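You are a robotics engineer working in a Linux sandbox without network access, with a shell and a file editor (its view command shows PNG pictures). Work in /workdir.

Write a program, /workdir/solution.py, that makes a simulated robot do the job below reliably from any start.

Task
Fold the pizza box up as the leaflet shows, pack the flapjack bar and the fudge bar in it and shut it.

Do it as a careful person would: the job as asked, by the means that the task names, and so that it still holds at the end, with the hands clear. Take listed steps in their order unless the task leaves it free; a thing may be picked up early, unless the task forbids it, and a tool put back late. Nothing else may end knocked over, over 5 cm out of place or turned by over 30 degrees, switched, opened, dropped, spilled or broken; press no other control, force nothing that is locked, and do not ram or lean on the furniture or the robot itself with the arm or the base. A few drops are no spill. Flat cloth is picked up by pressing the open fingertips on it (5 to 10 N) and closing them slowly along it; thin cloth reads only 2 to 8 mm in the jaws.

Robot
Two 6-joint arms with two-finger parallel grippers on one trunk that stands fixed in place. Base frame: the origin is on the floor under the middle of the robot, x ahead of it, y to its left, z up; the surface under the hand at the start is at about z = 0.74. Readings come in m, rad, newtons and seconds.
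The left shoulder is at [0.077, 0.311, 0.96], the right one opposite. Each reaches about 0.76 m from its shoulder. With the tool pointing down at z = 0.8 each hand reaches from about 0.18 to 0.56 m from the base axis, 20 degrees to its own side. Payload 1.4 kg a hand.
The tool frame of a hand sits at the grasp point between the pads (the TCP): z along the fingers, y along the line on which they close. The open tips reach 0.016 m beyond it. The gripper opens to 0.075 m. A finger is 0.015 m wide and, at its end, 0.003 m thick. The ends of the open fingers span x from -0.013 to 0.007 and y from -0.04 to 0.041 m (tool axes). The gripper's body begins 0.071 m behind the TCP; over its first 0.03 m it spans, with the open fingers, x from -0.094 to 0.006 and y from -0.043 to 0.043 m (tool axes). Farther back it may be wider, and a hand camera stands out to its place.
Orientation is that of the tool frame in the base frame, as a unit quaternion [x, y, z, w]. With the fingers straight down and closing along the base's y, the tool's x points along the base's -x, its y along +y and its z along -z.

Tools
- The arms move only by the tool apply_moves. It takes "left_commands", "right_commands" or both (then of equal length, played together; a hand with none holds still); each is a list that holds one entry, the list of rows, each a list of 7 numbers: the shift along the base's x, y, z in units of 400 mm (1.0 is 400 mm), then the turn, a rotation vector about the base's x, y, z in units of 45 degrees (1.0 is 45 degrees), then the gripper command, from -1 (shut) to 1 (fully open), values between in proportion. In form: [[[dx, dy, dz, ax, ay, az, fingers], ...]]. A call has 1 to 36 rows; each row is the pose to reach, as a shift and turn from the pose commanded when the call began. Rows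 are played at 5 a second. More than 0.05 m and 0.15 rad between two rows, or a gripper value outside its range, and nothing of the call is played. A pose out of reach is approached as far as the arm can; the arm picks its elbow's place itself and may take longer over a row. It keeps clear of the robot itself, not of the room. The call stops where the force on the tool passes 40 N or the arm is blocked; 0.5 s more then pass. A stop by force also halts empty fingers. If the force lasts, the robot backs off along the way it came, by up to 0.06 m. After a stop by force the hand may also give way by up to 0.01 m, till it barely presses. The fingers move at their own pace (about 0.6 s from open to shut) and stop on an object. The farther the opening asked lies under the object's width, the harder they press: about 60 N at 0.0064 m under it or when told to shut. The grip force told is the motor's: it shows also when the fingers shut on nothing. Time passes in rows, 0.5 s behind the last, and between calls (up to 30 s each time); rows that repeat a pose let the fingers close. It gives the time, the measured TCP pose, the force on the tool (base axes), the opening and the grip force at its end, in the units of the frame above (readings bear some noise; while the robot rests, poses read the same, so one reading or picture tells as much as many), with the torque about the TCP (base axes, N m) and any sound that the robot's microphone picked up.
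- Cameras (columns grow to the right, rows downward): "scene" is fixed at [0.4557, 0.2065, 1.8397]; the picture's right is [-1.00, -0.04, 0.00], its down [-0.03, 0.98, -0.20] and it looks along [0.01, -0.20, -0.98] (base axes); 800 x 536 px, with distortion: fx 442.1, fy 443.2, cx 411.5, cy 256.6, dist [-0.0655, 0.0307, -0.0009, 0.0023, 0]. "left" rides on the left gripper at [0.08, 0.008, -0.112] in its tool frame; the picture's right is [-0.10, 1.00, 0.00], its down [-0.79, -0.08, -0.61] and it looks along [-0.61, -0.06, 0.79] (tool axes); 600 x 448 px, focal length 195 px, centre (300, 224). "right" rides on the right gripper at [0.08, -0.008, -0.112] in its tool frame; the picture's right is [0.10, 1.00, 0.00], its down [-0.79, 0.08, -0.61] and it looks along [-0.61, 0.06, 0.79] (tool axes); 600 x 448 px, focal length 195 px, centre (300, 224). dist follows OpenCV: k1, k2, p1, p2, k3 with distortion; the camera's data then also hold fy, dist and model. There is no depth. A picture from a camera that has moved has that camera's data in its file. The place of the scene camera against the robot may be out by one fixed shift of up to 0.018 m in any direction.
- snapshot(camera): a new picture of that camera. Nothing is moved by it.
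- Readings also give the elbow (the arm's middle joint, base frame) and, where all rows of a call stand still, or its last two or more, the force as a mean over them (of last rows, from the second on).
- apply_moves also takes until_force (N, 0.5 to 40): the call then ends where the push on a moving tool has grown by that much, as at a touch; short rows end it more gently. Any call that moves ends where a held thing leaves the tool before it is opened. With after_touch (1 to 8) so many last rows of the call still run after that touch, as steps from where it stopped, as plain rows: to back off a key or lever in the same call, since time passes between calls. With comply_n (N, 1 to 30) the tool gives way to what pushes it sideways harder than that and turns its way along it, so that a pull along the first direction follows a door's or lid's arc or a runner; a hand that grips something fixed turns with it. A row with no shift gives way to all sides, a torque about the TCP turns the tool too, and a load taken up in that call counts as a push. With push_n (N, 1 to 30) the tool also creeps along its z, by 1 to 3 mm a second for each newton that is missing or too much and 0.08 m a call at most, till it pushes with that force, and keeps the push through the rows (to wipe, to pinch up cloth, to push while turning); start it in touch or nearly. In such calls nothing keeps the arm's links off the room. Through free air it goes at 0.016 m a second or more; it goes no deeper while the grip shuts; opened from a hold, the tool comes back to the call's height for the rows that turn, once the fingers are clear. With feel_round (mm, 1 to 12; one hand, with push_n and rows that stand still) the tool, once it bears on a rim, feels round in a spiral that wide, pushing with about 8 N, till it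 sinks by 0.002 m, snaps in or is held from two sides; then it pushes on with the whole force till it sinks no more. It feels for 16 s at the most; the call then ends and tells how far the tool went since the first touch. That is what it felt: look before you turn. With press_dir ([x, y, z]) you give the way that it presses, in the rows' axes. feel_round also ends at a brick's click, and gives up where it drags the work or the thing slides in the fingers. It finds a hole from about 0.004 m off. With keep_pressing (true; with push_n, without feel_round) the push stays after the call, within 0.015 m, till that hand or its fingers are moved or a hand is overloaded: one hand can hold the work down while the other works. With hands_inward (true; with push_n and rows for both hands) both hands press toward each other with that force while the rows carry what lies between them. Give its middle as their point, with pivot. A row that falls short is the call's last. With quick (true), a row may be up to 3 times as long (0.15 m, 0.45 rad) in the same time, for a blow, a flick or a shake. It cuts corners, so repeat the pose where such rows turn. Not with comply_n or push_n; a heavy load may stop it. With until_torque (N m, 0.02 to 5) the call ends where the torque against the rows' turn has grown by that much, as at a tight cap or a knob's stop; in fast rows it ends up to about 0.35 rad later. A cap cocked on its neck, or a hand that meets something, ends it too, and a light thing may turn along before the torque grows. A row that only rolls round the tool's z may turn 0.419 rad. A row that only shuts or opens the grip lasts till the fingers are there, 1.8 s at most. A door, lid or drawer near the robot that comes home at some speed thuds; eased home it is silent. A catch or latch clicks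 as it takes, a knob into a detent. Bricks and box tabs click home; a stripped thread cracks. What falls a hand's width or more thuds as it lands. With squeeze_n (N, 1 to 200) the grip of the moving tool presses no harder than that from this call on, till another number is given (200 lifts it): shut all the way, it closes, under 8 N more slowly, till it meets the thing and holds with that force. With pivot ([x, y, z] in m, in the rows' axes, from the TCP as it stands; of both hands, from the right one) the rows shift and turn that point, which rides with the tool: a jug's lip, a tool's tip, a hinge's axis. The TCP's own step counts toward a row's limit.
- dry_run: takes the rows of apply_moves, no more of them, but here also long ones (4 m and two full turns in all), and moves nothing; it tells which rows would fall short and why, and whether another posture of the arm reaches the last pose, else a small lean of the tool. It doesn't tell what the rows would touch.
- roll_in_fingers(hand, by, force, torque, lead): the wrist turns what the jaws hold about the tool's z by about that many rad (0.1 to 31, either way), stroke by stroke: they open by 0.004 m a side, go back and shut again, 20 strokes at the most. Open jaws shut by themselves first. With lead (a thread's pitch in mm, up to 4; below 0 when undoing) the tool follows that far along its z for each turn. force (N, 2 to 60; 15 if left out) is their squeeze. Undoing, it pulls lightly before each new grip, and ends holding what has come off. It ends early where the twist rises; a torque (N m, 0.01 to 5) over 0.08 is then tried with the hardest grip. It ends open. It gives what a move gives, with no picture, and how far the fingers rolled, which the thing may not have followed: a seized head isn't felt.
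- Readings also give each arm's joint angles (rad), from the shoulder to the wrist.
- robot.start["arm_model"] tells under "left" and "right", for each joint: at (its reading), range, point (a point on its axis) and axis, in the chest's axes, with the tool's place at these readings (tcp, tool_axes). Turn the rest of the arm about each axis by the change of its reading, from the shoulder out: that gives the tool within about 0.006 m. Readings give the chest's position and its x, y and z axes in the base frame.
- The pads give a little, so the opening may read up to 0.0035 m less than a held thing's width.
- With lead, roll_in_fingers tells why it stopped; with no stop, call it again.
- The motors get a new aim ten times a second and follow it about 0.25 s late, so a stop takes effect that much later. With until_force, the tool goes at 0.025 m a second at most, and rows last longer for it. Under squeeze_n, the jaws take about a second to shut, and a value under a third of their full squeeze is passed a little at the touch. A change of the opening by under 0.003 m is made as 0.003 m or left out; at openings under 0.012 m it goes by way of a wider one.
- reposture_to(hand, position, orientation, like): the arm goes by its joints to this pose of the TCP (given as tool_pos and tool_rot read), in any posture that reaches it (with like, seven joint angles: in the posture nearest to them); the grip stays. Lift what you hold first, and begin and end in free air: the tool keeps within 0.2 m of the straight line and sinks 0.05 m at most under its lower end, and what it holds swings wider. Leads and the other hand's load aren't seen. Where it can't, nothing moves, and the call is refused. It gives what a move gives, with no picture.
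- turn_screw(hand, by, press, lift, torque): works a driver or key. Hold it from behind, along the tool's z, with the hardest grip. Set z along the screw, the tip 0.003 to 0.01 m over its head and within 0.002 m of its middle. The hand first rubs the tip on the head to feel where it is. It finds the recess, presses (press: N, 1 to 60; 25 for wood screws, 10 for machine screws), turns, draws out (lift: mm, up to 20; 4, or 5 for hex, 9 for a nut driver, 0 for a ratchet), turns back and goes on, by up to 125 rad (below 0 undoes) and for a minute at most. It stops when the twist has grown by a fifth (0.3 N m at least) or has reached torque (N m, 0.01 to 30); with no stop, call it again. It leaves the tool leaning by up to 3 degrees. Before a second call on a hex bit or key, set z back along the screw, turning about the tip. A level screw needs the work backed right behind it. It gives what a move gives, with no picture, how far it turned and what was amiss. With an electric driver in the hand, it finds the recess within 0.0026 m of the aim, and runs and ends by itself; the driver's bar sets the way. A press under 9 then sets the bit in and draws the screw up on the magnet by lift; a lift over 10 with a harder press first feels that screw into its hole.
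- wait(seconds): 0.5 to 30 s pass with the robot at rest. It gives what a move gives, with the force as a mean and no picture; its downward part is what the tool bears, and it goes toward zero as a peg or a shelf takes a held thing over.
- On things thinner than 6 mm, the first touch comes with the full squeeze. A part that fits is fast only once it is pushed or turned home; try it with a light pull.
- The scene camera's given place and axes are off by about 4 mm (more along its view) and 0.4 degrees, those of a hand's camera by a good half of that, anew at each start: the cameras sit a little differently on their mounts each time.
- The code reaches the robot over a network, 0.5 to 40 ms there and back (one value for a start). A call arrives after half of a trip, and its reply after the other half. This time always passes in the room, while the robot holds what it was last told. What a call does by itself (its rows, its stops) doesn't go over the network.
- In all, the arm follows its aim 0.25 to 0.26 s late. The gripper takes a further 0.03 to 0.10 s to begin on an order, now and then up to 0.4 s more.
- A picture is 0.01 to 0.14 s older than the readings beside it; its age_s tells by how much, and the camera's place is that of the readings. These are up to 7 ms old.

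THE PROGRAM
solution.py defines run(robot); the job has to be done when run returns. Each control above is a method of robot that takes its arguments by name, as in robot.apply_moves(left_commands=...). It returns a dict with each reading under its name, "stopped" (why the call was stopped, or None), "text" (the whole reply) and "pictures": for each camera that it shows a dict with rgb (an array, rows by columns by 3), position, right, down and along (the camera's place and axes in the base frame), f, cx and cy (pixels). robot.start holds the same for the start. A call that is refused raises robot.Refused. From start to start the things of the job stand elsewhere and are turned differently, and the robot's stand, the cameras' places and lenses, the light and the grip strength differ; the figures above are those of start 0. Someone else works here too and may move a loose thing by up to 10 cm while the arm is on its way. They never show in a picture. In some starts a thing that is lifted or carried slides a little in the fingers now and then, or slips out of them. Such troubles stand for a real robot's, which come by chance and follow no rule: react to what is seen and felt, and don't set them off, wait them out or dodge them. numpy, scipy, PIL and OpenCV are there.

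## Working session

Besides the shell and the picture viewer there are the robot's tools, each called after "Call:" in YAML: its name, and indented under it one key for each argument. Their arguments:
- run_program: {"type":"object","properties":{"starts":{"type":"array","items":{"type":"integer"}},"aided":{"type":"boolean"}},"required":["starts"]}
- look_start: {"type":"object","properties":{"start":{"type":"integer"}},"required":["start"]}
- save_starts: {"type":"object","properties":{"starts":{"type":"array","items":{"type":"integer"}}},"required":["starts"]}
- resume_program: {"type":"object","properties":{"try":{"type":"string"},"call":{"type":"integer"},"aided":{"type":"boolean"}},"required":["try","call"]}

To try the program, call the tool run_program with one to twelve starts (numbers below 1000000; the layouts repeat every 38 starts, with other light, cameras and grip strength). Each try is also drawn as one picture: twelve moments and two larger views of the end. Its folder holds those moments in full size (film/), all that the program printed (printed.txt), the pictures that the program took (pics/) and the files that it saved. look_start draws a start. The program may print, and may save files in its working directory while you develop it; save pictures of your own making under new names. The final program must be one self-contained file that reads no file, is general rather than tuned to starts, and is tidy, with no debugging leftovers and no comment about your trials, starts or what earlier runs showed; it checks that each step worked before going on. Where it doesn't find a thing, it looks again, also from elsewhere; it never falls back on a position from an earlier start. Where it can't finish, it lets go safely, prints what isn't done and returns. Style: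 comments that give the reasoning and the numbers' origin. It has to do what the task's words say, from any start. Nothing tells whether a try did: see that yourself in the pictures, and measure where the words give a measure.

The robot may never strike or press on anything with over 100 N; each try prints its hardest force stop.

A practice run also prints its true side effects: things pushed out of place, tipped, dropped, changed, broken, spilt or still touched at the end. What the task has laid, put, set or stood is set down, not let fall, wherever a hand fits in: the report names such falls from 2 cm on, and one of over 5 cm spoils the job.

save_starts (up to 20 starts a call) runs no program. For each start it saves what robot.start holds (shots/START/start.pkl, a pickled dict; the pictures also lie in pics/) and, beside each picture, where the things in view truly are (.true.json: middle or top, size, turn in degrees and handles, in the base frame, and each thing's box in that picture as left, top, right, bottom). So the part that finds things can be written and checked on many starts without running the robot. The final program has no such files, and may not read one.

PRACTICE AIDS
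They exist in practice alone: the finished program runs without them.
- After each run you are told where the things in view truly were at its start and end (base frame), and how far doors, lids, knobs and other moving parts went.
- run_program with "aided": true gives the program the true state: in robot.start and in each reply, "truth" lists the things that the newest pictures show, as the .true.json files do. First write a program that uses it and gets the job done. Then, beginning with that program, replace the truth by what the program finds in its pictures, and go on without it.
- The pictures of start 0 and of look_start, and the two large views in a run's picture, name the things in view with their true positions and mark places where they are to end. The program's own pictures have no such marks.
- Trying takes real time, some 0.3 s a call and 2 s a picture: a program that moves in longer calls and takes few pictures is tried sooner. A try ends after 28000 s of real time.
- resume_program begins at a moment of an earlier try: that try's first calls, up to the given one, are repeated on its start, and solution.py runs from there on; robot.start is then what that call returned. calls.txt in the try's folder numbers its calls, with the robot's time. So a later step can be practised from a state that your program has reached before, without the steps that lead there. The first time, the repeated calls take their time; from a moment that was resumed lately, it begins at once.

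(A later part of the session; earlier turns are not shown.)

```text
truly, at the start (base frame, m): pizza box middle [0.399, -0.109, 0.741], turned 104.0 degrees; flapjack bar middle [0.511, 0.172, 0.748], turned 45.0 degrees; pizza box inside top [0.397, -0.109, 0.743], turned 104.0 degrees; fudge bar middle [0.67, 0.117, 0.748], turned -12.0 degrees; pizza box back wall middle [0.284, -0.137, 0.741], turned to -0.0 degrees (shut 90.0, open 0.0); pizza box right back ear middle [0.257, -0.027, 0.741], turned to 0.0 degrees (shut 90.0, open 0.0); pizza box right side middle [0.371, 0.001, 0.741], turned to 0.0 degrees (shut 90.0, open 0.0); pizza box left back ear middle [0.312, -0.247, 0.741], turned to 0.0 degrees (shut 90.0, open 0.0); pizza box lid middle [0.174, -0.164, 0.741], turned to 0.0 degrees (shut 90.0, open 0.0); pizza box left side middle [0.426, -0.218, 0.741], turned to -0.0 degrees (shut 90.0, open 0.0); pizza box right lid wing middle [0.146, -0.066, 0.741], turned to 0.0 degrees (shut 90.0, open 0.0); pizza box front wall middle [0.514, -0.08, 0.741], turned to -0.0 degrees (shut 90.0, open 0.0); pizza box right front ear middle [0.486, 0.029, 0.741], turned to -0.0 degrees (shut 90.0, open 0.0); pizza box left lid wing middle [0.196, -0.265, 0.741], turned to 0.0 degrees (shut 90.0, open 0.0); pizza box wall top middle [0.543, -0.073, 0.741], turned to -0.0 degrees (shut 90.0, open 0.0); pizza box left front ear middle [0.54, -0.19, 0.741], turned to -0.0 degrees (shut 90.0, open 0.0)
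truly, at the end (base frame, m): pizza box middle [0.437, 0.018, 0.741], turned 179.0 degrees; flapjack bar middle [0.399, 0.018, 0.751], turned -91.0 degrees; pizza box inside top [0.437, 0.016, 0.743], turned 179.0 degrees; fudge bar middle [0.469, 0.009, 0.751], turned -91.0 degrees; pizza box wall top middle [0.439, 0.106, 0.795], turned to 78.4 degrees (shut 90.0, open 0.0); pizza box front wall middle [0.439, 0.11, 0.768], turned to 89.6 degrees (shut 90.0, open 0.0); pizza box inner wall middle [0.438, 0.103, 0.77], turned to 100.7 degrees (shut 90.0, open 0.0); pizza box right back ear middle [0.378, -0.067, 0.768], turned to 94.0 degrees (shut 90.0, open 0.0); pizza box lid flap middle [0.438, 0.098, 0.766], turned to 86.5 degrees (shut 90.0, open 0.0); pizza box back wall middle [0.435, -0.074, 0.768], turned to 88.7 degrees (shut 90.0, open 0.0); pizza box right side middle [0.35, 0.02, 0.768], turned to 89.7 degrees (shut 90.0, open 0.0); pizza box right lid wing middle [0.355, 0.016, 0.77], turned to 90.8 degrees (shut 90.0, open 0.0)
truly, parts that move: pizza box back wall turns from 90 (shut) to 0 (open) degrees: -0 at the start, -1.2 to 90.7 on the way, 88.7 at the end; pizza box right back ear turns from 90 (shut) to 0 (open) degrees: 0 at the start, -8 to 164.8 on the way, 94 at the end; pizza box right side turns from 90 (shut) to 0 (open) degrees: 0 at the start, 0 to 138.5 on the way, 89.7 at the end; pizza box left back ear turns from 90 (shut) to 0 (open) degrees: 0 at the start, -13.2 to 170.5 on the way, 93.9 at the end; pizza box lid turns from 90 (shut) to 0 (open) degrees: 0 at the start, -4.8 to 93.5 on the way, 93.5 at the end; pizza box left side turns from 90 (shut) to 0 (open) degrees: -0 at the start, -0 to 141 on the way, 89.7 at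 the end; pizza box right lid wing turns from 90 (shut) to 0 (open) degrees: 0 at the start, 0 to 154.5 on the way, 90.8 at the end; pizza box front wall turns from 90 (shut) to 0 (open) degrees: -0 at the start, -0.4 to 91.6 on the way, 89.6 at the end
The box is folded, packed and shut.

start 109: the program ran to its end; ended at 1538 s after 664 calls; force stops 2, the hardest at 40 N; side effects: none; picture: runs/107_start109/film.png
truly, at the start (base frame, m): pizza box middle [0.396, -0.158, 0.741], turned 116.0 degrees; flapjack bar middle [0.558, 0.104, 0.748], turned -144.0 degrees; pizza box inside top [0.395, -0.158, 0.743], turned 116.0 degrees; fudge bar middle [0.66, 0.07, 0.748], turned -165.0 degrees; pizza box back wall middle [0.29, -0.209, 0.741], turned to -0.0 degrees (shut 90.0, open 0.0); pizza box left back ear middle [0.339, -0.31, 0.741], turned to 0.0 degrees (shut 90.0, open 0.0); pizza box left side middle [0.445, -0.26, 0.741], turned to 0.0 degrees (shut 90.0, open 0.0); pizza box right back ear middle [0.242, -0.106, 0.741], turned to 0.0 degrees (shut 90.0, open 0.0); pizza box right side middle [0.348, -0.055, 0.741], turned to 0.0 degrees (shut 90.0, open 0.0); pizza box lid middle [0.188, -0.257, 0.741], turned to 0.0 degrees (shut 90.0, open 0.0); pizza box front wall middle [0.503, -0.107, 0.741], turned to -0.0 degrees (shut 90.0, open 0.0); pizza box left lid wing middle [0.229, -0.352, 0.741], turned to 0.0 degrees (shut 90.0, open 0.0); pizza box right lid wing middle [0.14, -0.166, 0.741], turned to 0.0 degrees (shut 90.0, open 0.0); pizza box left front ear middle [0.551, -0.209, 0.741], turned to -0.0 degrees (shut 90.0, open 0.0); pizza box wall top middle [0.53, -0.094, 0.741], turned to -0.0 degrees (shut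 90.0, open 0.0); pizza box right front ear middle [0.454, -0.005, 0.741], turned to -0.0 degrees (shut 90.0, open 0.0)
truly, at the end (base frame, m): pizza box middle [0.439, 0.061, 0.741], turned 170.0 degrees; flapjack bar middle [0.432, 0.024, 0.751], turned 172.0 degrees; pizza box inside top [0.439, 0.06, 0.743], turned 170.0 degrees; fudge bar middle [0.454, 0.086, 0.751], turned 170.0 degrees; pizza box wall top middle [0.454, 0.149, 0.795], turned to 87.6 degrees (shut 90.0, open 0.0); pizza box front wall middle [0.454, 0.152, 0.768], turned to 89.5 degrees (shut 90.0, open 0.0); pizza box inner wall middle [0.453, 0.145, 0.769], turned to 91.6 degrees (shut 90.0, open 0.0); pizza box lid flap middle [0.453, 0.141, 0.766], turned to 86.9 degrees (shut 90.0, open 0.0); pizza box right side middle [0.354, 0.076, 0.768], turned to 89.6 degrees (shut 90.0, open 0.0); pizza box right lid wing middle [0.358, 0.072, 0.77], turned to 90.2 degrees (shut 90.0, open 0.0); pizza box lid middle [0.438, 0.056, 0.791], turned to 93.1 degrees (shut 90.0, open 0.0); leaflet middle [0.643, -0.3, 0.873], turned -138.0 degrees; pizza box right back ear middle [0.368, -0.015, 0.768], turned to 91.9 degrees (shut 90.0, open 0.0); pizza box back wall middle [0.424, -0.029, 0.768], turned to 89.1 degrees (shut 90.0, open 0.0)
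truly, parts that move: pizza box back wall turns from 90 (shut) to 0 (open) degrees: -0 at the start, -1.7 to 90.5 on the way, 89.1 at the end; pizza box left back ear turns from 90 (shut) to 0 (open) degrees: 0 at the start, -14.7 to 170.2 on the way, 94.7 at the end; pizza box left side turns from 90 (shut) to 0 (open) degrees: 0 at the start, 0 to 141.7 on the way, 89.7 at the end; pizza box right back ear turns from 90 (shut) to 0 (open) degrees: 0 at the start, -7 to 163.2 on the way, 91.9 at the end; pizza box right side turns from 90 (shut) to 0 (open) degrees: 0 at the start, 0 to 138.3 on the way, 89.6 at the end; pizza box lid turns from 90 (shut) to 0 (open) degrees: 0 at the start, -6.7 to 93.1 on the way, 93.1 at the end; pizza box front wall turns from 90 (shut) to 0 (open) degrees: -0 at the start, -1 to 91.6 on the way, 89.5 at the end; pizza box left lid wing turns from 90 (shut) to 0 (open) degrees: 0 at the start, 0 to 156.7 on the way, 88.1 at the end
The box is folded, packed and shut.

start 110: the program ran to its end; ended at 1326 s after 576 calls; force stops 0; side effects: none; picture: runs/107_start110/film.png
truly, at the start (base frame, m): pizza box middle [0.268, -0.172, 0.741], turned 151.0 degrees; flapjack bar middle [0.586, 0.119, 0.748], turned -119.0 degrees; pizza box inside top [0.267, -0.173, 0.743], turned 151.0 degrees; fudge bar middle [0.607, -0.099, 0.748], turned 18.0 degrees; pizza box left side middle [0.367, -0.226, 0.741], turned to 0.0 degrees (shut 90.0, open 0.0); pizza box left back ear middle [0.311, -0.329, 0.741], turned to 0.0 degrees (shut 90.0, open 0.0); pizza box back wall middle [0.211, -0.276, 0.741], turned to -0.0 degrees (shut 90.0, open 0.0); pizza box left front ear middle [0.424, -0.123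, 0.741], turned to -0.0 degrees (shut 90.0, open 0.0); pizza box front wall middle [0.325, -0.068, 0.741], turned to -0.0 degrees (shut 90.0, open 0.0); pizza box wall top middle [0.339, -0.042, 0.741], turned to -0.0 degrees (shut 90.0, open 0.0); pizza box right side middle [0.169, -0.118, 0.741], turned to 0.0 degrees (shut 90.0, open 0.0); pizza box left lid wing middle [0.246, -0.427, 0.741], turned to 0.0 degrees (shut 90.0, open 0.0); pizza box inner wall middle [0.353, -0.016, 0.741], turned to -0.0 degrees (shut 90.0, open 0.0); leaflet middle [0.574, -0.401, 0.873], turned -133.0 degrees; pizza box lid middle [0.157, -0.375, 0.741], turned to 0.0 degrees (shut 90.0, open 0.0); pizza box right front ear middle [0.225, -0.014, 0.741], turned to -0.0 degrees (shut 90.0, open 0.0)
truly, at the end (base frame, m): pizza box middle [0.444, 0.022, 0.741], turned 171.0 degrees; flapjack bar middle [0.441, -0.015, 0.751], turned 173.0 degrees; pizza box inside top [0.443, 0.021, 0.743], turned 171.0 degrees; fudge bar middle [0.458, 0.052, 0.751], turned -10.0 degrees; leaflet middle [0.577, -0.403, 0.873], turned -132.0 degrees; pizza box wall top middle [0.457, 0.11, 0.795], turned to 80.6 degrees (shut 90.0, open 0.0); pizza box front wall middle [0.458, 0.113, 0.768], turned to 89.5 degrees (shut 90.0, open 0.0); pizza box inner wall middle [0.457, 0.106, 0.769], turned to 98.6 degrees (shut 90.0, open 0.0); pizza box lid flap middle [0.456, 0.102, 0.766], turned to 85.8 degrees (shut 90.0, open 0.0); pizza box right back ear middle [0.373, -0.056, 0.768], turned to 90.3 degrees (shut 90.0, open 0.0); pizza box back wall middle [0.429, -0.069, 0.768], turned to 88.1 degrees (shut 90.0, open 0.0); pizza box right side middle [0.358, 0.036, 0.768], turned to 89.6 degrees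 (shut 90.0, open 0.0); pizza box right lid wing middle [0.361, 0.031, 0.77], turned to 88.7 degrees (shut 90.0, open 0.0); pizza box lid middle [0.443, 0.016, 0.791], turned to 94.1 degrees (shut 90.0, open 0.0)
truly, parts that move: pizza box left side turns from 90 (shut) to 0 (open) degrees: 0 at the start, 0 to 139 on the way, 89.6 at the end; pizza box left back ear turns from 90 (shut) to 0 (open) degrees: 0 at the start, -8.9 to 164.6 on the way, 90.3 at the end; pizza box back wall turns from 90 (shut) to 0 (open) degrees: -0 at the start, -0.6 to 90.5 on the way, 88.1 at the end; pizza box left front ear turns from 90 (shut) to 0 (open) degrees: -0 at the start, -8.9 to 146.2 on the way, 89.6 at the end; pizza box front wall turns from 90 (shut) to 0 (open) degrees: -0 at the start, -0.1 to 91.2 on the way, 89.5 at the end; pizza box wall top turns from 90 (shut) to 0 (open) degrees: -0 at the start, -0 to 81.8 on the way, 80.6 at the end; pizza box right side turns from 90 (shut) to 0 (open) degrees: 0 at the start, 0 to 141.5 on the way, 89.6 at the end; pizza box left lid wing turns from 90 (shut) to 0 (open) degrees: 0 at the start, -0.1 to 156.5 on the way, 88.1 at the end
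The box is folded, packed and shut.

start 111: the program ran to its end; ended at 1558 s after 700 calls; force stops 2, the hardest at 40 N; side effects: none; picture: runs/107_start111/film.png
truly, at the start (base frame, m): pizza box middle [0.505, -0.211, 0.741], turned 168.0 degrees; flapjack bar middle [0.442, 0.086, 0.748], turned -58.0 degrees; pizza box inside top [0.505, -0.213, 0.743], turned 168.0 degrees; fudge bar middle [0.543, 0.187, 0.748], turned -178.0 degrees; pizza box lid flap middle [0.436, -0.544, 0.741], turned to 0.0 degrees (shut 90.0, open 0.0); pizza box right lid wing middle [0.357, -0.421, 0.741], turned to 0.0 degrees (shut 90.0, open 0.0); pizza box lid middle [0.458, -0.438, 0.741], turned to 0.0 degrees (shut 90.0, open 0.0); pizza box right back ear middle [0.371, -0.304, 0.741], turned to 0.0 degrees (shut 90.0, open 0.0); pizza box left lid wing middle [0.558, -0.462, 0.741], turned to 0.0 degrees (shut 90.0, open 0.0); pizza box back wall middle [0.481, -0.327, 0.741], turned to -0.0 degrees (shut 90.0, open 0.0); pizza box left back ear middle [0.592, -0.349, 0.741], turned to 0.0 degrees (shut 90.0, open 0.0); pizza box right side middle [0.394, -0.189, 0.741], turned to 0.0 degrees (shut 90.0, open 0.0)
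truly, at the end (base frame, m): pizza box middle [0.468, -0.011, 0.741], turned -179.0 degrees; flapjack bar middle [0.472, -0.046, 0.751], turned 1.0 degrees; fudge bar middle [0.468, 0.022, 0.751], turned 180.0 degrees; pizza box right back ear middle [0.411, -0.099, 0.768], turned to 90.8 degrees (shut 90.0, open 0.0); pizza box back wall middle [0.469, -0.103, 0.768], turned to 88.2 degrees (shut 90.0, open 0.0); pizza box wall top middle [0.467, 0.078, 0.795], turned to 78.7 degrees (shut 90.0, open 0.0); pizza box front wall middle [0.467, 0.081, 0.768], turned to 89.6 degrees (shut 90.0, open 0.0); pizza box inner wall middle [0.467, 0.074, 0.77], turned to 100.4 degrees (shut 90.0, open 0.0); pizza box lid flap middle [0.467, 0.07, 0.766], turned to 86.0 degrees (shut 90.0, open 0.0); pizza box right lid wing middle [0.385, -0.015, 0.77], turned to 88.8 degrees (shut 90.0, open 0.0); pizza box right side middle [0.381, -0.011, 0.768], turned to 89.6 degrees (shut 90.0, open 0.0)
truly, parts that move: pizza box lid flap turns from 90 (shut) to 0 (open) degrees: 0 at the start, 0 to 117.8 on the way, 86 at the end; pizza box right lid wing turns from 90 (shut) to 0 (open) degrees: 0 at the start, 0 to 154.3 on the way, 88.8 at the end; pizza box lid turns from 90 (shut) to 0 (open) degrees: 0 at the start, -4.6 to 93.9 on the way, 93.9 at the end; pizza box right back ear turns from 90 (shut) to 0 (open) degrees: 0 at the start, -9.9 to 158.8 on the way, 90.8 at the end; pizza box left lid wing turns from 90 (shut) to 0 (open) degrees: 0 at the start, 0 to 151.2 on the way, 89.6 at the end; pizza box back wall turns from 90 (shut) to 0 (open) degrees: -0 at the start, -0.3 to 90.5 on the way, 88.2 at the end; pizza box left back ear turns from 90 (shut) to 0 (open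) degrees: 0 at the start, -8 to 158.8 on the way, 90.7 at the end; pizza box right side turns from 90 (shut) to 0 (open) degrees: 0 at the start, 0 to 139.4 on the way, 89.6 at the end
The box is folded, packed and shut.

start 112: the program ran to its end; ended at 1516 s after 596 calls; force stops 1, the hardest at 40 N; side effects: none; picture: runs/107_start112/film.png
truly, at the start (base frame, m): pizza box middle [0.255, -0.121, 0.741], turned 132.0 degrees; flapjack bar middle [0.485, 0.116, 0.748], turned -30.0 degrees; pizza box inside top [0.254, -0.122, 0.743], turned 132.0 degrees; fudge bar middle [0.538, -0.071, 0.748], turned 82.0 degrees; pizza box left side middle [0.331, -0.205, 0.741], turned to 0.0 degrees (shut 90.0, open 0.0); pizza box left front ear middle [0.418, -0.125, 0.741], turned to -0.0 degrees (shut 90.0, open 0.0); pizza box front wall middle [0.342, -0.041, 0.741], turned to -0.0 degrees (shut 90.0, open 0.0); pizza box left back ear middle [0.244, -0.284, 0.741], turned to 0.0 degrees (shut 90.0, open 0.0); pizza box back wall middle [0.168, -0.201, 0.741], turned to -0.0 degrees (shut 90.0, open 0.0); pizza box wall top middle [0.364, -0.021, 0.741], turned to -0.0 degrees (shut 90.0, open 0.0); pizza box right side middle [0.179, -0.038, 0.741], turned to 0.0 degrees (shut 90.0, open 0.0); pizza box inner wall middle [0.386, -0.001, 0.741], turned to -0.0 degrees (shut 90.0, open 0.0); pizza box right front ear middle [0.265, 0.041, 0.741], turned to -0.0 degrees (shut 90.0, open 0.0); leaflet middle [0.52, -0.393, 0.873], turned -145.0 degrees; pizza box left lid wing middle [0.151, -0.355, 0.741], turned to 0.0 degrees (shut 90.0, open 0.0); pizza box lid middle [0.084, -0.277, 0.741], turned to 0.0 degrees (shut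 90.0, open 0.0)
truly, at the end (base frame, m): pizza box inside top [0.398, 0.076, 0.743], turned 174.0 degrees; leaflet middle [0.52, -0.394, 0.873], turned -145.0 degrees; pizza box wall top middle [0.408, 0.165, 0.795], turned to 78.7 degrees (shut 90.0, open 0.0); pizza box front wall middle [0.408, 0.169, 0.768], turned to 89.6 degrees (shut 90.0, open 0.0); pizza box inner wall middle [0.408, 0.162, 0.77], turned to 100.4 degrees (shut 90.0, open 0.0); pizza box lid flap middle [0.407, 0.157, 0.766], turned to 85.4 degrees (shut 90.0, open 0.0); pizza box right side middle [0.312, 0.087, 0.768], turned to 89.6 degrees (shut 90.0, open 0.0); pizza box right lid wing middle [0.316, 0.082, 0.77], turned to 89.0 degrees (shut 90.0, open 0.0); pizza box lid middle [0.398, 0.07, 0.791], turned to 94.4 degrees (shut 90.0, open 0.0); pizza box left lid wing middle [0.48, 0.064, 0.77], turned to 88.1 degrees (shut 90.0, open 0.0); pizza box left side middle [0.485, 0.068, 0.768], turned to 89.6 degrees (shut 90.0, open 0.0); pizza box right back ear middle [0.332, -0.004, 0.768], turned to 89.7 degrees (shut 90.0, open 0.0); pizza box back wall middle [0.389, -0.015, 0.768], turned to 87.7 degrees (shut 90.0, open 0.0)
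truly, parts that move: pizza box left side turns from 90 (shut) to 0 (open) degrees: 0 at the start, 0 to 139.5 on the way, 89.6 at the end; pizza box left front ear turns from 90 (shut) to 0 (open) degrees: -0 at the start, -10 to 146 on the way, 89.6 at the end; pizza box front wall turns from 90 (shut) to 0 (open) degrees: -0 at the start, -0.1 to 93 on the way, 89.6 at the end; pizza box left back ear turns from 90 (shut) to 0 (open) degrees: 0 at the start, -10 to 160 on the way, 89.7 at the end; pizza box back wall turns from 90 (shut) to 0 (open) degrees: -0 at the start, -0.1 to 90.5 on the way, 87.7 at the end; pizza box wall top turns from 90 (shut) to 0 (open) degrees: -0 at the start, -0.1 to 80.3 on the way, 78.7 at the end; pizza box right side turns from 90 (shut) to 0 (open) degrees: 0 at the start, 0 to 139.4 on the way, 89.6 at the end; pizza box inner wall turns from 90 (shut) to 0 (open) degrees: -0 at the start, -0.2 to 122.5 on the way, 100.4 at the end
The box is folded, packed and shut.

start 113: the program ran to its end; ended at 1348 s after 561 calls; force stops 0; side effects: none; picture: runs/107_start113/film.png
truly, at the start (base frame, m): pizza box middle [0.47, -0.183, 0.741], turned 143.0 degrees; flapjack bar middle [0.44, 0.118, 0.748], turned -70.0 degrees; pizza box inside top [0.469, -0.184, 0.743], turned 143.0 degrees; fudge bar middle [0.584, 0.145, 0.748], turned 30.0 degrees; pizza box back wall middle [0.398, -0.277, 0.741], turned to -0.0 degrees (shut 90.0, open 0.0); pizza box right back ear middle [0.309, -0.208, 0.741], turned to 0.0 degrees (shut 90.0, open 0.0); pizza box right side middle [0.379, -0.114, 0.741], turned to 0.0 degrees (shut 90.0, open 0.0); pizza box lid middle [0.33, -0.367, 0.741],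 turned to 0.0 degrees (shut 90.0, open 0.0); pizza box right lid wing middle [0.246, -0.308, 0.741], turned to 0.0 degrees (shut 90.0, open 0.0); pizza box left back ear middle [0.489, -0.345, 0.741], turned to 0.0 degrees (shut 90.0, open 0.0); pizza box left side middle [0.56, -0.251, 0.741], turned to -0.0 degrees (shut 90.0, open 0.0); pizza box left lid wing middle [0.41, -0.432, 0.741], turned to 0.0 degrees (shut 90.0, open 0.0); pizza box front wall middle [0.541, -0.088, 0.741], turned to -0.0 degrees (shut 90.0, open 0.0); pizza box right front ear middle [0.45, -0.021, 0.741], turned to -0.0 degrees (shut 90.0, open 0.0); pizza box wall top middle [0.559, -0.065, 0.741], turned to -0.0 degrees (shut 90.0, open 0.0); pizza box lid flap middle [0.265, -0.454, 0.741], turned to 0.0 degrees (shut 90.0, open 0.0)
truly, at the end (base frame, m): pizza box middle [0.438, -0.001, 0.741], turned 179.0 degrees; flapjack bar middle [0.436, -0.041, 0.751], turned -2.0 degrees; fudge bar middle [0.435, 0.033, 0.751], turned -1.0 degrees; pizza box right back ear middle [0.379, -0.086, 0.768], turned to 94.6 degrees (shut 90.0, open 0.0); pizza box wall top middle [0.439, 0.087, 0.795], turned to 87.6 degrees (shut 90.0, open 0.0); pizza box back wall middle [0.437, -0.094, 0.768], turned to 88.1 degrees (shut 90.0, open 0.0); pizza box front wall middle [0.439, 0.091, 0.768], turned to 89.5 degrees (shut 90.0, open 0.0); pizza box inner wall middle [0.439, 0.084, 0.769], turned to 91.6 degrees (shut 90.0, open 0.0); pizza box lid flap middle [0.439, 0.079, 0.774], turned to 88.5 degrees (shut 90.0, open 0.0); pizza box right lid wing middle [0.356, -0.003, 0.775], turned to 90.4 degrees (shut 90.0, open 0.0); pizza box right side middle [0.351, 0.0, 0.768], turned to 89.8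 degrees (shut 90.0, open 0.0); pizza box lid middle [0.438, -0.008, 0.795], turned to 91.3 degrees (shut 90.0, open 0.0)
truly, parts that move: pizza box back wall turns from 90 (shut) to 0 (open) degrees: -0 at the start, -0.5 to 90.6 on the way, 88.1 at the end; pizza box right back ear turns from 90 (shut) to 0 (open) degrees: 0 at the start, -10.7 to 171.1 on the way, 94.6 at the end; pizza box right side turns from 90 (shut) to 0 (open) degrees: 0 at the start, 0 to 139.8 on the way, 89.8 at the end; pizza box lid turns from 90 (shut) to 0 (open) degrees: 0 at the start, -6 to 92.8 on the way, 91.3 at the end; pizza box right lid wing turns from 90 (shut) to 0 (open) degrees: 0 at the start, 0 to 157.7 on the way, 90.4 at the end; pizza box left back ear turns from 90 (shut) to 0 (open) degrees: 0 at the start, -7.2 to 168.4 on the way, 91 at the end; pizza box left side turns from 90 (shut) to 0 (open) degrees: -0 at the start, -0 to 139.5 on the way, 89.6 at the end; pizza box left lid wing turns from 90 (shut) to 0 (open) degrees: 0 at the start, 0 to 152.9 on the way, 90.7 at the end
The box is folded, packed and shut.

start 114: the program ran to its end; ended at 1179 s after 524 calls; force stops 0; side effects: none; picture: runs/107_start114/film.png
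truly, at the start (base frame, m): pizza box middle [0.442, -0.146, 0.741], turned 143.0 degrees; flapjack bar middle [0.533, 0.101, 0.748], turned 121.0 degrees; pizza box inside top [0.441, -0.148, 0.743], turned 143.0 degrees; fudge bar middle [0.609, 0.224, 0.748], turned 173.0 degrees; pizza box back wall middle [0.37, -0.24, 0.741], turned to -0.0 degrees (shut 90.0, open 0.0); pizza box right back ear middle [0.281, -0.171, 0.741], turned to 0.0 degrees (shut 90.0, open 0.0); pizza box right side middle [0.352, -0.077, 0.741], turned to 0.0 degrees (shut 90.0, open 0.0); pizza box lid middle [0.301, -0.33, 0.741], turned to 0.0 degrees (shut 90.0, open 0.0); pizza box left back ear middle [0.46, -0.308, 0.741], turned to 0.0 degrees (shut 90.0, open 0.0); pizza box right lid wing middle [0.218, -0.27, 0.741], turned to 0.0 degrees (shut 90.0, open 0.0); pizza box left side middle [0.532, -0.215, 0.741], turned to 0.0 degrees (shut 90.0, open 0.0); pizza box front wall middle [0.514, -0.052, 0.741], turned to -0.0 degrees (shut 90.0, open 0.0); pizza box right front ear middle [0.424, 0.016, 0.741], turned to -0.0 degrees (shut 90.0, open 0.0); pizza box wall top middle [0.532, -0.029, 0.741], turned to -0.0 degrees (shut 90.0, open 0.0); pizza box left lid wing middle [0.381, -0.395, 0.741], turned to 0.0 degrees (shut 90.0, open 0.0); pizza box left front ear middle [0.603, -0.122, 0.741], turned to -0.0 degrees (shut 90.0, open 0.0)
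truly, at the end (base frame, m): pizza box middle [0.437, 0.025, 0.741], turned -179.0 degrees; flapjack bar middle [0.442, -0.011, 0.751], turned -179.0 degrees; pizza box inside top [0.437, 0.023, 0.743], turned -179.0 degrees; fudge bar middle [0.436, 0.059, 0.751], turned 179.0 degrees; leaflet middle [0.588, -0.426, 0.873], turned -139.0 degrees; pizza box wall top middle [0.436, 0.113, 0.795], turned to 78.1 degrees (shut 90.0, open 0.0); pizza box front wall middle [0.436, 0.117, 0.768], turned to 89.6 degrees (shut 90.0, open 0.0); pizza box inner wall middle [0.436, 0.11, 0.77], turned to 101.0 degrees (shut 90.0, open 0.0); pizza box lid flap middle [0.436, 0.105, 0.768], turned to 86.0 degrees (shut 90.0, open 0.0); pizza box right back ear middle [0.381, -0.064, 0.768], turned to 89.8 degrees (shut 90.0, open 0.0); pizza box back wall middle [0.438, -0.068, 0.768], turned to 87.7 degrees (shut 90.0, open 0.0); pizza box right side middle [0.35, 0.024, 0.768], turned to 89.6 degrees (shut 90.0, open 0.0); pizza box right lid wing middle [0.355, 0.02, 0.771], turned to 90.1 degrees (shut 90.0, open 0.0); pizza box lid middle [0.437, 0.018, 0.792], turned to 93.9 degrees (shut 90.0, open 0.0)
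truly, parts that move: pizza box back wall turns from 90 (shut) to 0 (open) degrees: -0 at the start, -0.8 to 90.5 on the way, 87.7 at the end; pizza box right back ear turns from 90 (shut) to 0 (open) degrees: 0 at the start, -12.1 to 159.1 on the way, 89.8 at the end; pizza box right side turns from 90 (shut) to 0 (open) degrees: 0 at the start, 0 to 140.5 on the way, 89.6 at the end; pizza box lid turns from 90 (shut) to 0 (open) degrees: 0 at the start, -5 to 93.9 on the way, 93.9 at the end; pizza box left back ear turns from 90 (shut) to 0 (open) degrees: 0 at the start, -9.7 to 162.8 on the way, 89.9 at the end; pizza box right lid wing turns from 90 (shut) to 0 (open) degrees: 0 at the start, 0 to 157.7 on the way, 90.1 at the end; pizza box left side turns from 90 (shut) to 0 (open) degrees: 0 at the start, 0 to 139.3 on the way, 89.6 at the end; pizza box front wall turns from 90 (shut) to 0 (open) degrees: -0 at the start, -0.1 to 93.7 on the way, 89.6 at the end
The box is folded, packed and shut.

start 115: the program ran to its end; ended at 1460 s after 655 calls; force stops 1, the hardest at 40 N; side effects: none; picture: runs/107_start115/film.png
truly, at the start (base frame, m): pizza box middle [0.388, -0.151, 0.741], turned 156.0 degrees; flapjack bar middle [0.337, 0.07, 0.748], turned -144.0 degrees; pizza box inside top [0.388, -0.152, 0.743], turned 156.0 degrees; fudge bar middle [0.563, 0.134, 0.748], turned 123.0 degrees; pizza box right side middle [0.285, -0.104, 0.741], turned to 0.0 degrees (shut 90.0, open 0.0); pizza box right back ear middle [0.237, -0.212, 0.741], turned to 0.0 degrees (shut 90.0, open 0.0); pizza box back wall middle [0.34, -0.259, 0.741], turned to -0.0 degrees (shut 90.0, open 0.0); pizza box right front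 ear middle [0.333, 0.003, 0.741], turned to -0.0 degrees (shut 90.0, open 0.0); pizza box front wall middle [0.437, -0.043, 0.741], turned to -0.0 degrees (shut 90.0, open 0.0); pizza box right lid wing middle [0.199, -0.323, 0.741], turned to 0.0 degrees (shut 90.0, open 0.0); pizza box left side middle [0.492, -0.197, 0.741], turned to -0.0 degrees (shut 90.0, open 0.0); pizza box lid middle [0.294, -0.362, 0.741], turned to 0.0 degrees (shut 90.0, open 0.0); pizza box wall top middle [0.449, -0.015, 0.741], turned to -0.0 degrees (shut 90.0, open 0.0); pizza box left back ear middle [0.443, -0.304, 0.741], turned to 0.0 degrees (shut 90.0, open 0.0); pizza box inner wall middle [0.461, 0.012, 0.741], turned to -0.0 degrees (shut 90.0, open 0.0); pizza box left front ear middle [0.54, -0.09, 0.741], turned to -0.0 degrees (shut 90.0, open 0.0)
truly, at the end (base frame, m): pizza box middle [0.448, 0.001, 0.741], turned 179.0 degrees; flapjack bar middle [0.446, -0.038, 0.751], turned 0.0 degrees; pizza box inside top [0.448, -0.001, 0.743], turned 179.0 degrees; fudge bar middle [0.445, 0.032, 0.751], turned 179.0 degrees; pizza box right back ear middle [0.39, -0.086, 0.768], turned to 90.2 degrees (shut 90.0, open 0.0); pizza box wall top middle [0.449, 0.09, 0.795], turned to 79.3 degrees (shut 90.0, open 0.0); pizza box back wall middle [0.447, -0.091, 0.768], turned to 88.1 degrees (shut 90.0, open 0.0); pizza box front wall middle [0.449, 0.093, 0.768], turned to 89.6 degrees (shut 90.0, open 0.0); pizza box inner wall middle [0.449, 0.086, 0.77], turned to 99.8 degrees (shut 90.0, open 0.0); pizza box lid flap middle [0.449, 0.081, 0.766], turned to 85.8 degrees (shut 90.0, open 0.0); pizza box right lid wing middle [0.366, -0.002, 0.77], turned to 88.8 degrees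 (shut 90.0, open 0.0); pizza box right side middle [0.362, 0.002, 0.768], turned to 89.6 degrees (shut 90.0, open 0.0)
truly, parts that move: pizza box right side turns from 90 (shut) to 0 (open) degrees: 0 at the start, 0 to 143.6 on the way, 89.6 at the end; pizza box right back ear turns from 90 (shut) to 0 (open) degrees: 0 at the start, -16.4 to 167.2 on the way, 90.2 at the end; pizza box back wall turns from 90 (shut) to 0 (open) degrees: -0 at the start, -1.8 to 90.5 on the way, 88.1 at the end; pizza box right front ear turns from 90 (shut) to 0 (open) degrees: -0 at the start, -16.1 to 151.3 on the way, 89.6 at the end; pizza box front wall turns from 90 (shut) to 0 (open) degrees: -0 at the start, -0.1 to 91.9 on the way, 89.6 at the end; pizza box right lid wing turns from 90 (shut) to 0 (open) degrees: 0 at the start, 0 to 156.1 on the way, 88.8 at the end; pizza box left side turns from 90 (shut) to 0 (open) degrees: -0 at the start, -0 to 139.6 on the way, 89.7 at the end; pizza box lid turns from 90 (shut) to 0 (open) degrees: 0 at the start, -4.7 to 94.4 on the way, 94.1 at the end
The box is folded, packed and shut.

start 116: the program ran to its end; ended at 148 s after 61 calls; force stops 0; side effects: none; picture: runs/107_start116/film.png
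truly, at the start (base frame, m): pizza box middle [0.393, -0.017, 0.741], turned 131.0 degrees; flapjack bar middle [0.594, 0.215, 0.748], turned -124.0 degrees; pizza box inside top [0.392, -0.018, 0.743], turned 131.0 degrees; fudge bar middle [0.683, 0.07, 0.748], turned 73.0 degrees; pizza box back wall middle [0.304, -0.095, 0.741], turned to -0.0 degrees (shut 90.0, open 0.0); pizza box left back ear middle [0.379, -0.179, 0.741], turned to 0.0 degrees (shut 90.0, open 0.0); pizza box right back ear middle [0.23, -0.009, 0.741], turned to 0.0 degrees (shut 90.0, open 0.0); pizza box lid middle [0.219, -0.169, 0.741], turned to 0.0 degrees (shut 90.0, open 0.0); pizza box left side middle [0.467, -0.102, 0.741], turned to -0.0 degrees (shut 90.0, open 0.0); pizza box right side middle [0.318, 0.068, 0.741], turned to -0.0 degrees (shut 90.0, open 0.0); pizza box left lid wing middle [0.284, -0.249, 0.741], turned to 0.0 degrees (shut 90.0, open 0.0); pizza box right lid wing middle [0.149, -0.094, 0.741], turned to 0.0 degrees (shut 90.0, open 0.0); pizza box front wall middle [0.482, 0.061, 0.741], turned to -0.0 degrees (shut 90.0, open 0.0); pizza box lid flap middle [0.138, -0.241, 0.741], turned to 0.0 degrees (shut 90.0, open 0.0); pizza box left front ear middle [0.556, -0.024, 0.741], turned to -0.0 degrees (shut 90.0, open 0.0); pizza box right front ear middle [0.407, 0.146, 0.741], turned to -0.0 degrees (shut 90.0, open 0.0)
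truly, at the end (base frame, m): pizza box middle [0.377, -0.022, 0.742], turned 133.0 degrees; flapjack bar middle [0.591, 0.217, 0.748], turned -127.0 degrees; pizza box inside top [0.376, -0.023, 0.743], turned 133.0 degrees; fudge bar middle [0.66, 0.304, 0.748], turned -28.0 degrees; pizza box left lid wing middle [0.274, -0.257, 0.741], turned to 0.0 degrees (shut 90.0, open 0.0); pizza box lid flap middle [0.127, -0.252, 0.741], turned to 0.0 degrees (shut 90.0, open 0.0); pizza box lid middle [0.207, -0.179, 0.741], turned to 0.0 degrees (shut 90.0, open 0.0); pizza box left back ear middle [0.367, -0.185, 0.742], turned to 0.0 degrees (shut 90.0, open 0.0); pizza box right front ear middle [0.388, 0.141, 0.742], turned to 0.0 degrees (shut 90.0, open 0.0); pizza box back wall middle [0.29, -0.102, 0.741], turned to 0.0 degrees (shut 90.0, open 0.0); pizza box right lid wing middle [0.135, -0.105, 0.741], turned to 0.0 degrees (shut 90.0, open 0.0); pizza box right side middle [0.301, 0.061, 0.742], turned to -0.0 degrees (shut 90.0, open 0.0); pizza box left side middle [0.454, -0.105, 0.742], turned to 0.0 degrees (shut 90.0, open 0.0); leaflet middle [0.644, -0.385, 0.873], turned -147.0 degrees; pizza box right back ear middle [0.214, -0.018, 0.742], turned to 0.0 degrees (shut 90.0, open 0.0); pizza box inner wall middle [0.508, 0.098, 0.742], turned to 0.0 degrees (shut 90.0, open 0.0)
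truly, parts that move: pizza box back wall turns from 90 (shut) to 0 (open) degrees: -0 at the start, -0 to -0 on the way, 0 at the end; pizza box left back ear turns from 90 (shut) to 0 (open) degrees: 0 at the start, 0 to 0 on the way, 0 at the end; pizza box right back ear turns from 90 (shut) to 0 (open) degrees: 0 at the start, 0 to 0 on the way, 0 at the end; pizza box lid turns from 90 (shut) to 0 (open) degrees: 0 at the start, 0 to 0 on the way, 0 at the end; pizza box left side turns from 90 (shut) to 0 (open) degrees: -0 at the start, -0 to -0 on the way, 0 at the end; pizza box right side turns from 90 (shut) to 0 (open) degrees: -0 at the start, -0 to -0 on the way, -0 at the end; pizza box left lid wing turns from 90 (shut) to 0 (open) degrees: 0 at the start, 0 to 0 on the way, 0 at the end; pizza box right lid wing turns from 90 (shut) to 0 (open) degrees: 0 at the start, 0 to 0 on the way, 0 at the end
Not done: "pinch side-" and the steps after it.
```

```bash
cd /workdir; cat runs/107_start116/calls.txt | cut -c1-200; cat runs/107_start116/printed.txt; ls runs/107_start116 runs/107_start116/pics
```

```text
1 2.0 s apply_moves
2 4.5 s apply_moves
3 4.5 s snapshot
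4 6.6 s snapshot
5 6.7 s snapshot
6 11.3 s apply_moves
7 11.3 s snapshot
8 18.2 s apply_moves
9 18.2 s snapshot
10 21.9 s apply_moves
11 25.7 s apply_moves
12 25.8 s snapshot
13 28.6 s apply_moves
14 28.7 s snapshot
15 31.9 s apply_moves
16 35.0 s snapshot
17 43.2 s apply_moves
18 43.2 s snapshot
19 44.8 s apply_moves
20 46.5 s apply_moves
21 48.8 s apply_moves
22 50.4 s apply_moves
23 54.0 s apply_moves
24 54.0 s snapshot
25 55.4 s apply_moves
26 59.6 s apply_moves
27 59.6 s snapshot
28 63.7 s apply_moves
29 64.2 s snapshot
30 72.2 s apply_moves
31 72.3 s snapshot
32 73.7 s apply_moves
33 75.2 s apply_moves
34 77.4 s apply_moves
35 78.5 s apply_moves
36 80.1 s apply_moves
37 86.2 s apply_moves
38 86.3 s snapshot
39 87.4 s apply_moves
40 92.2 s apply_moves
41 92.2 s snapshot
42 96.8 s apply_moves
43 97.6 s snapshot
44 106.7 s apply_moves
45 106.7 s snapshot
46 108.1 s apply_moves
47 109.2 s apply_moves
48 110.1 s apply_moves
49 110.9 s apply_moves
50 112.8 s apply_moves
51 114.6 s apply_moves
52 115.7 s apply_moves
53 122.3 s apply_moves
54 123.8 s apply_moves
55 125.4 s apply_moves
56 126.9 s apply_moves
57 127.0 s snapshot
58 130.7 s apply_moves
59 130.8 s snapshot
60 146.8 s apply_moves
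61 147.6 s apply_moves
Not done: "pinch side-" and the steps after it.
runs/107_start116:
calls.txt
film
film.png
pics
printed.txt
solution.py

runs/107_start116/pics:
000_left.json
000_left.png
000_right.json
000_right.png
000_scene.json
000_scene.png
003_scene.json
003_scene.png
004_left.json
004_left.png
005_right.json
005_right.png
008_left.json
008_left.png
011_left.json
011_left.png
015_right.json
015_right.png
017_right.json
017_right.png
020_scene.json
020_scene.png
023_left.json
023_left.png
031_scene.json
031_scene.png
035_right.json
035_right.png
037_scene.json
037_scene.png
040_left.json
040_left.png
049_scene.json
049_scene.png
053_right.json
053_right.png
055_scene.json
055_scene.png
058_left.json
058_left.png
072_left.json
072_left.png
075_scene.json
075_scene.png
```

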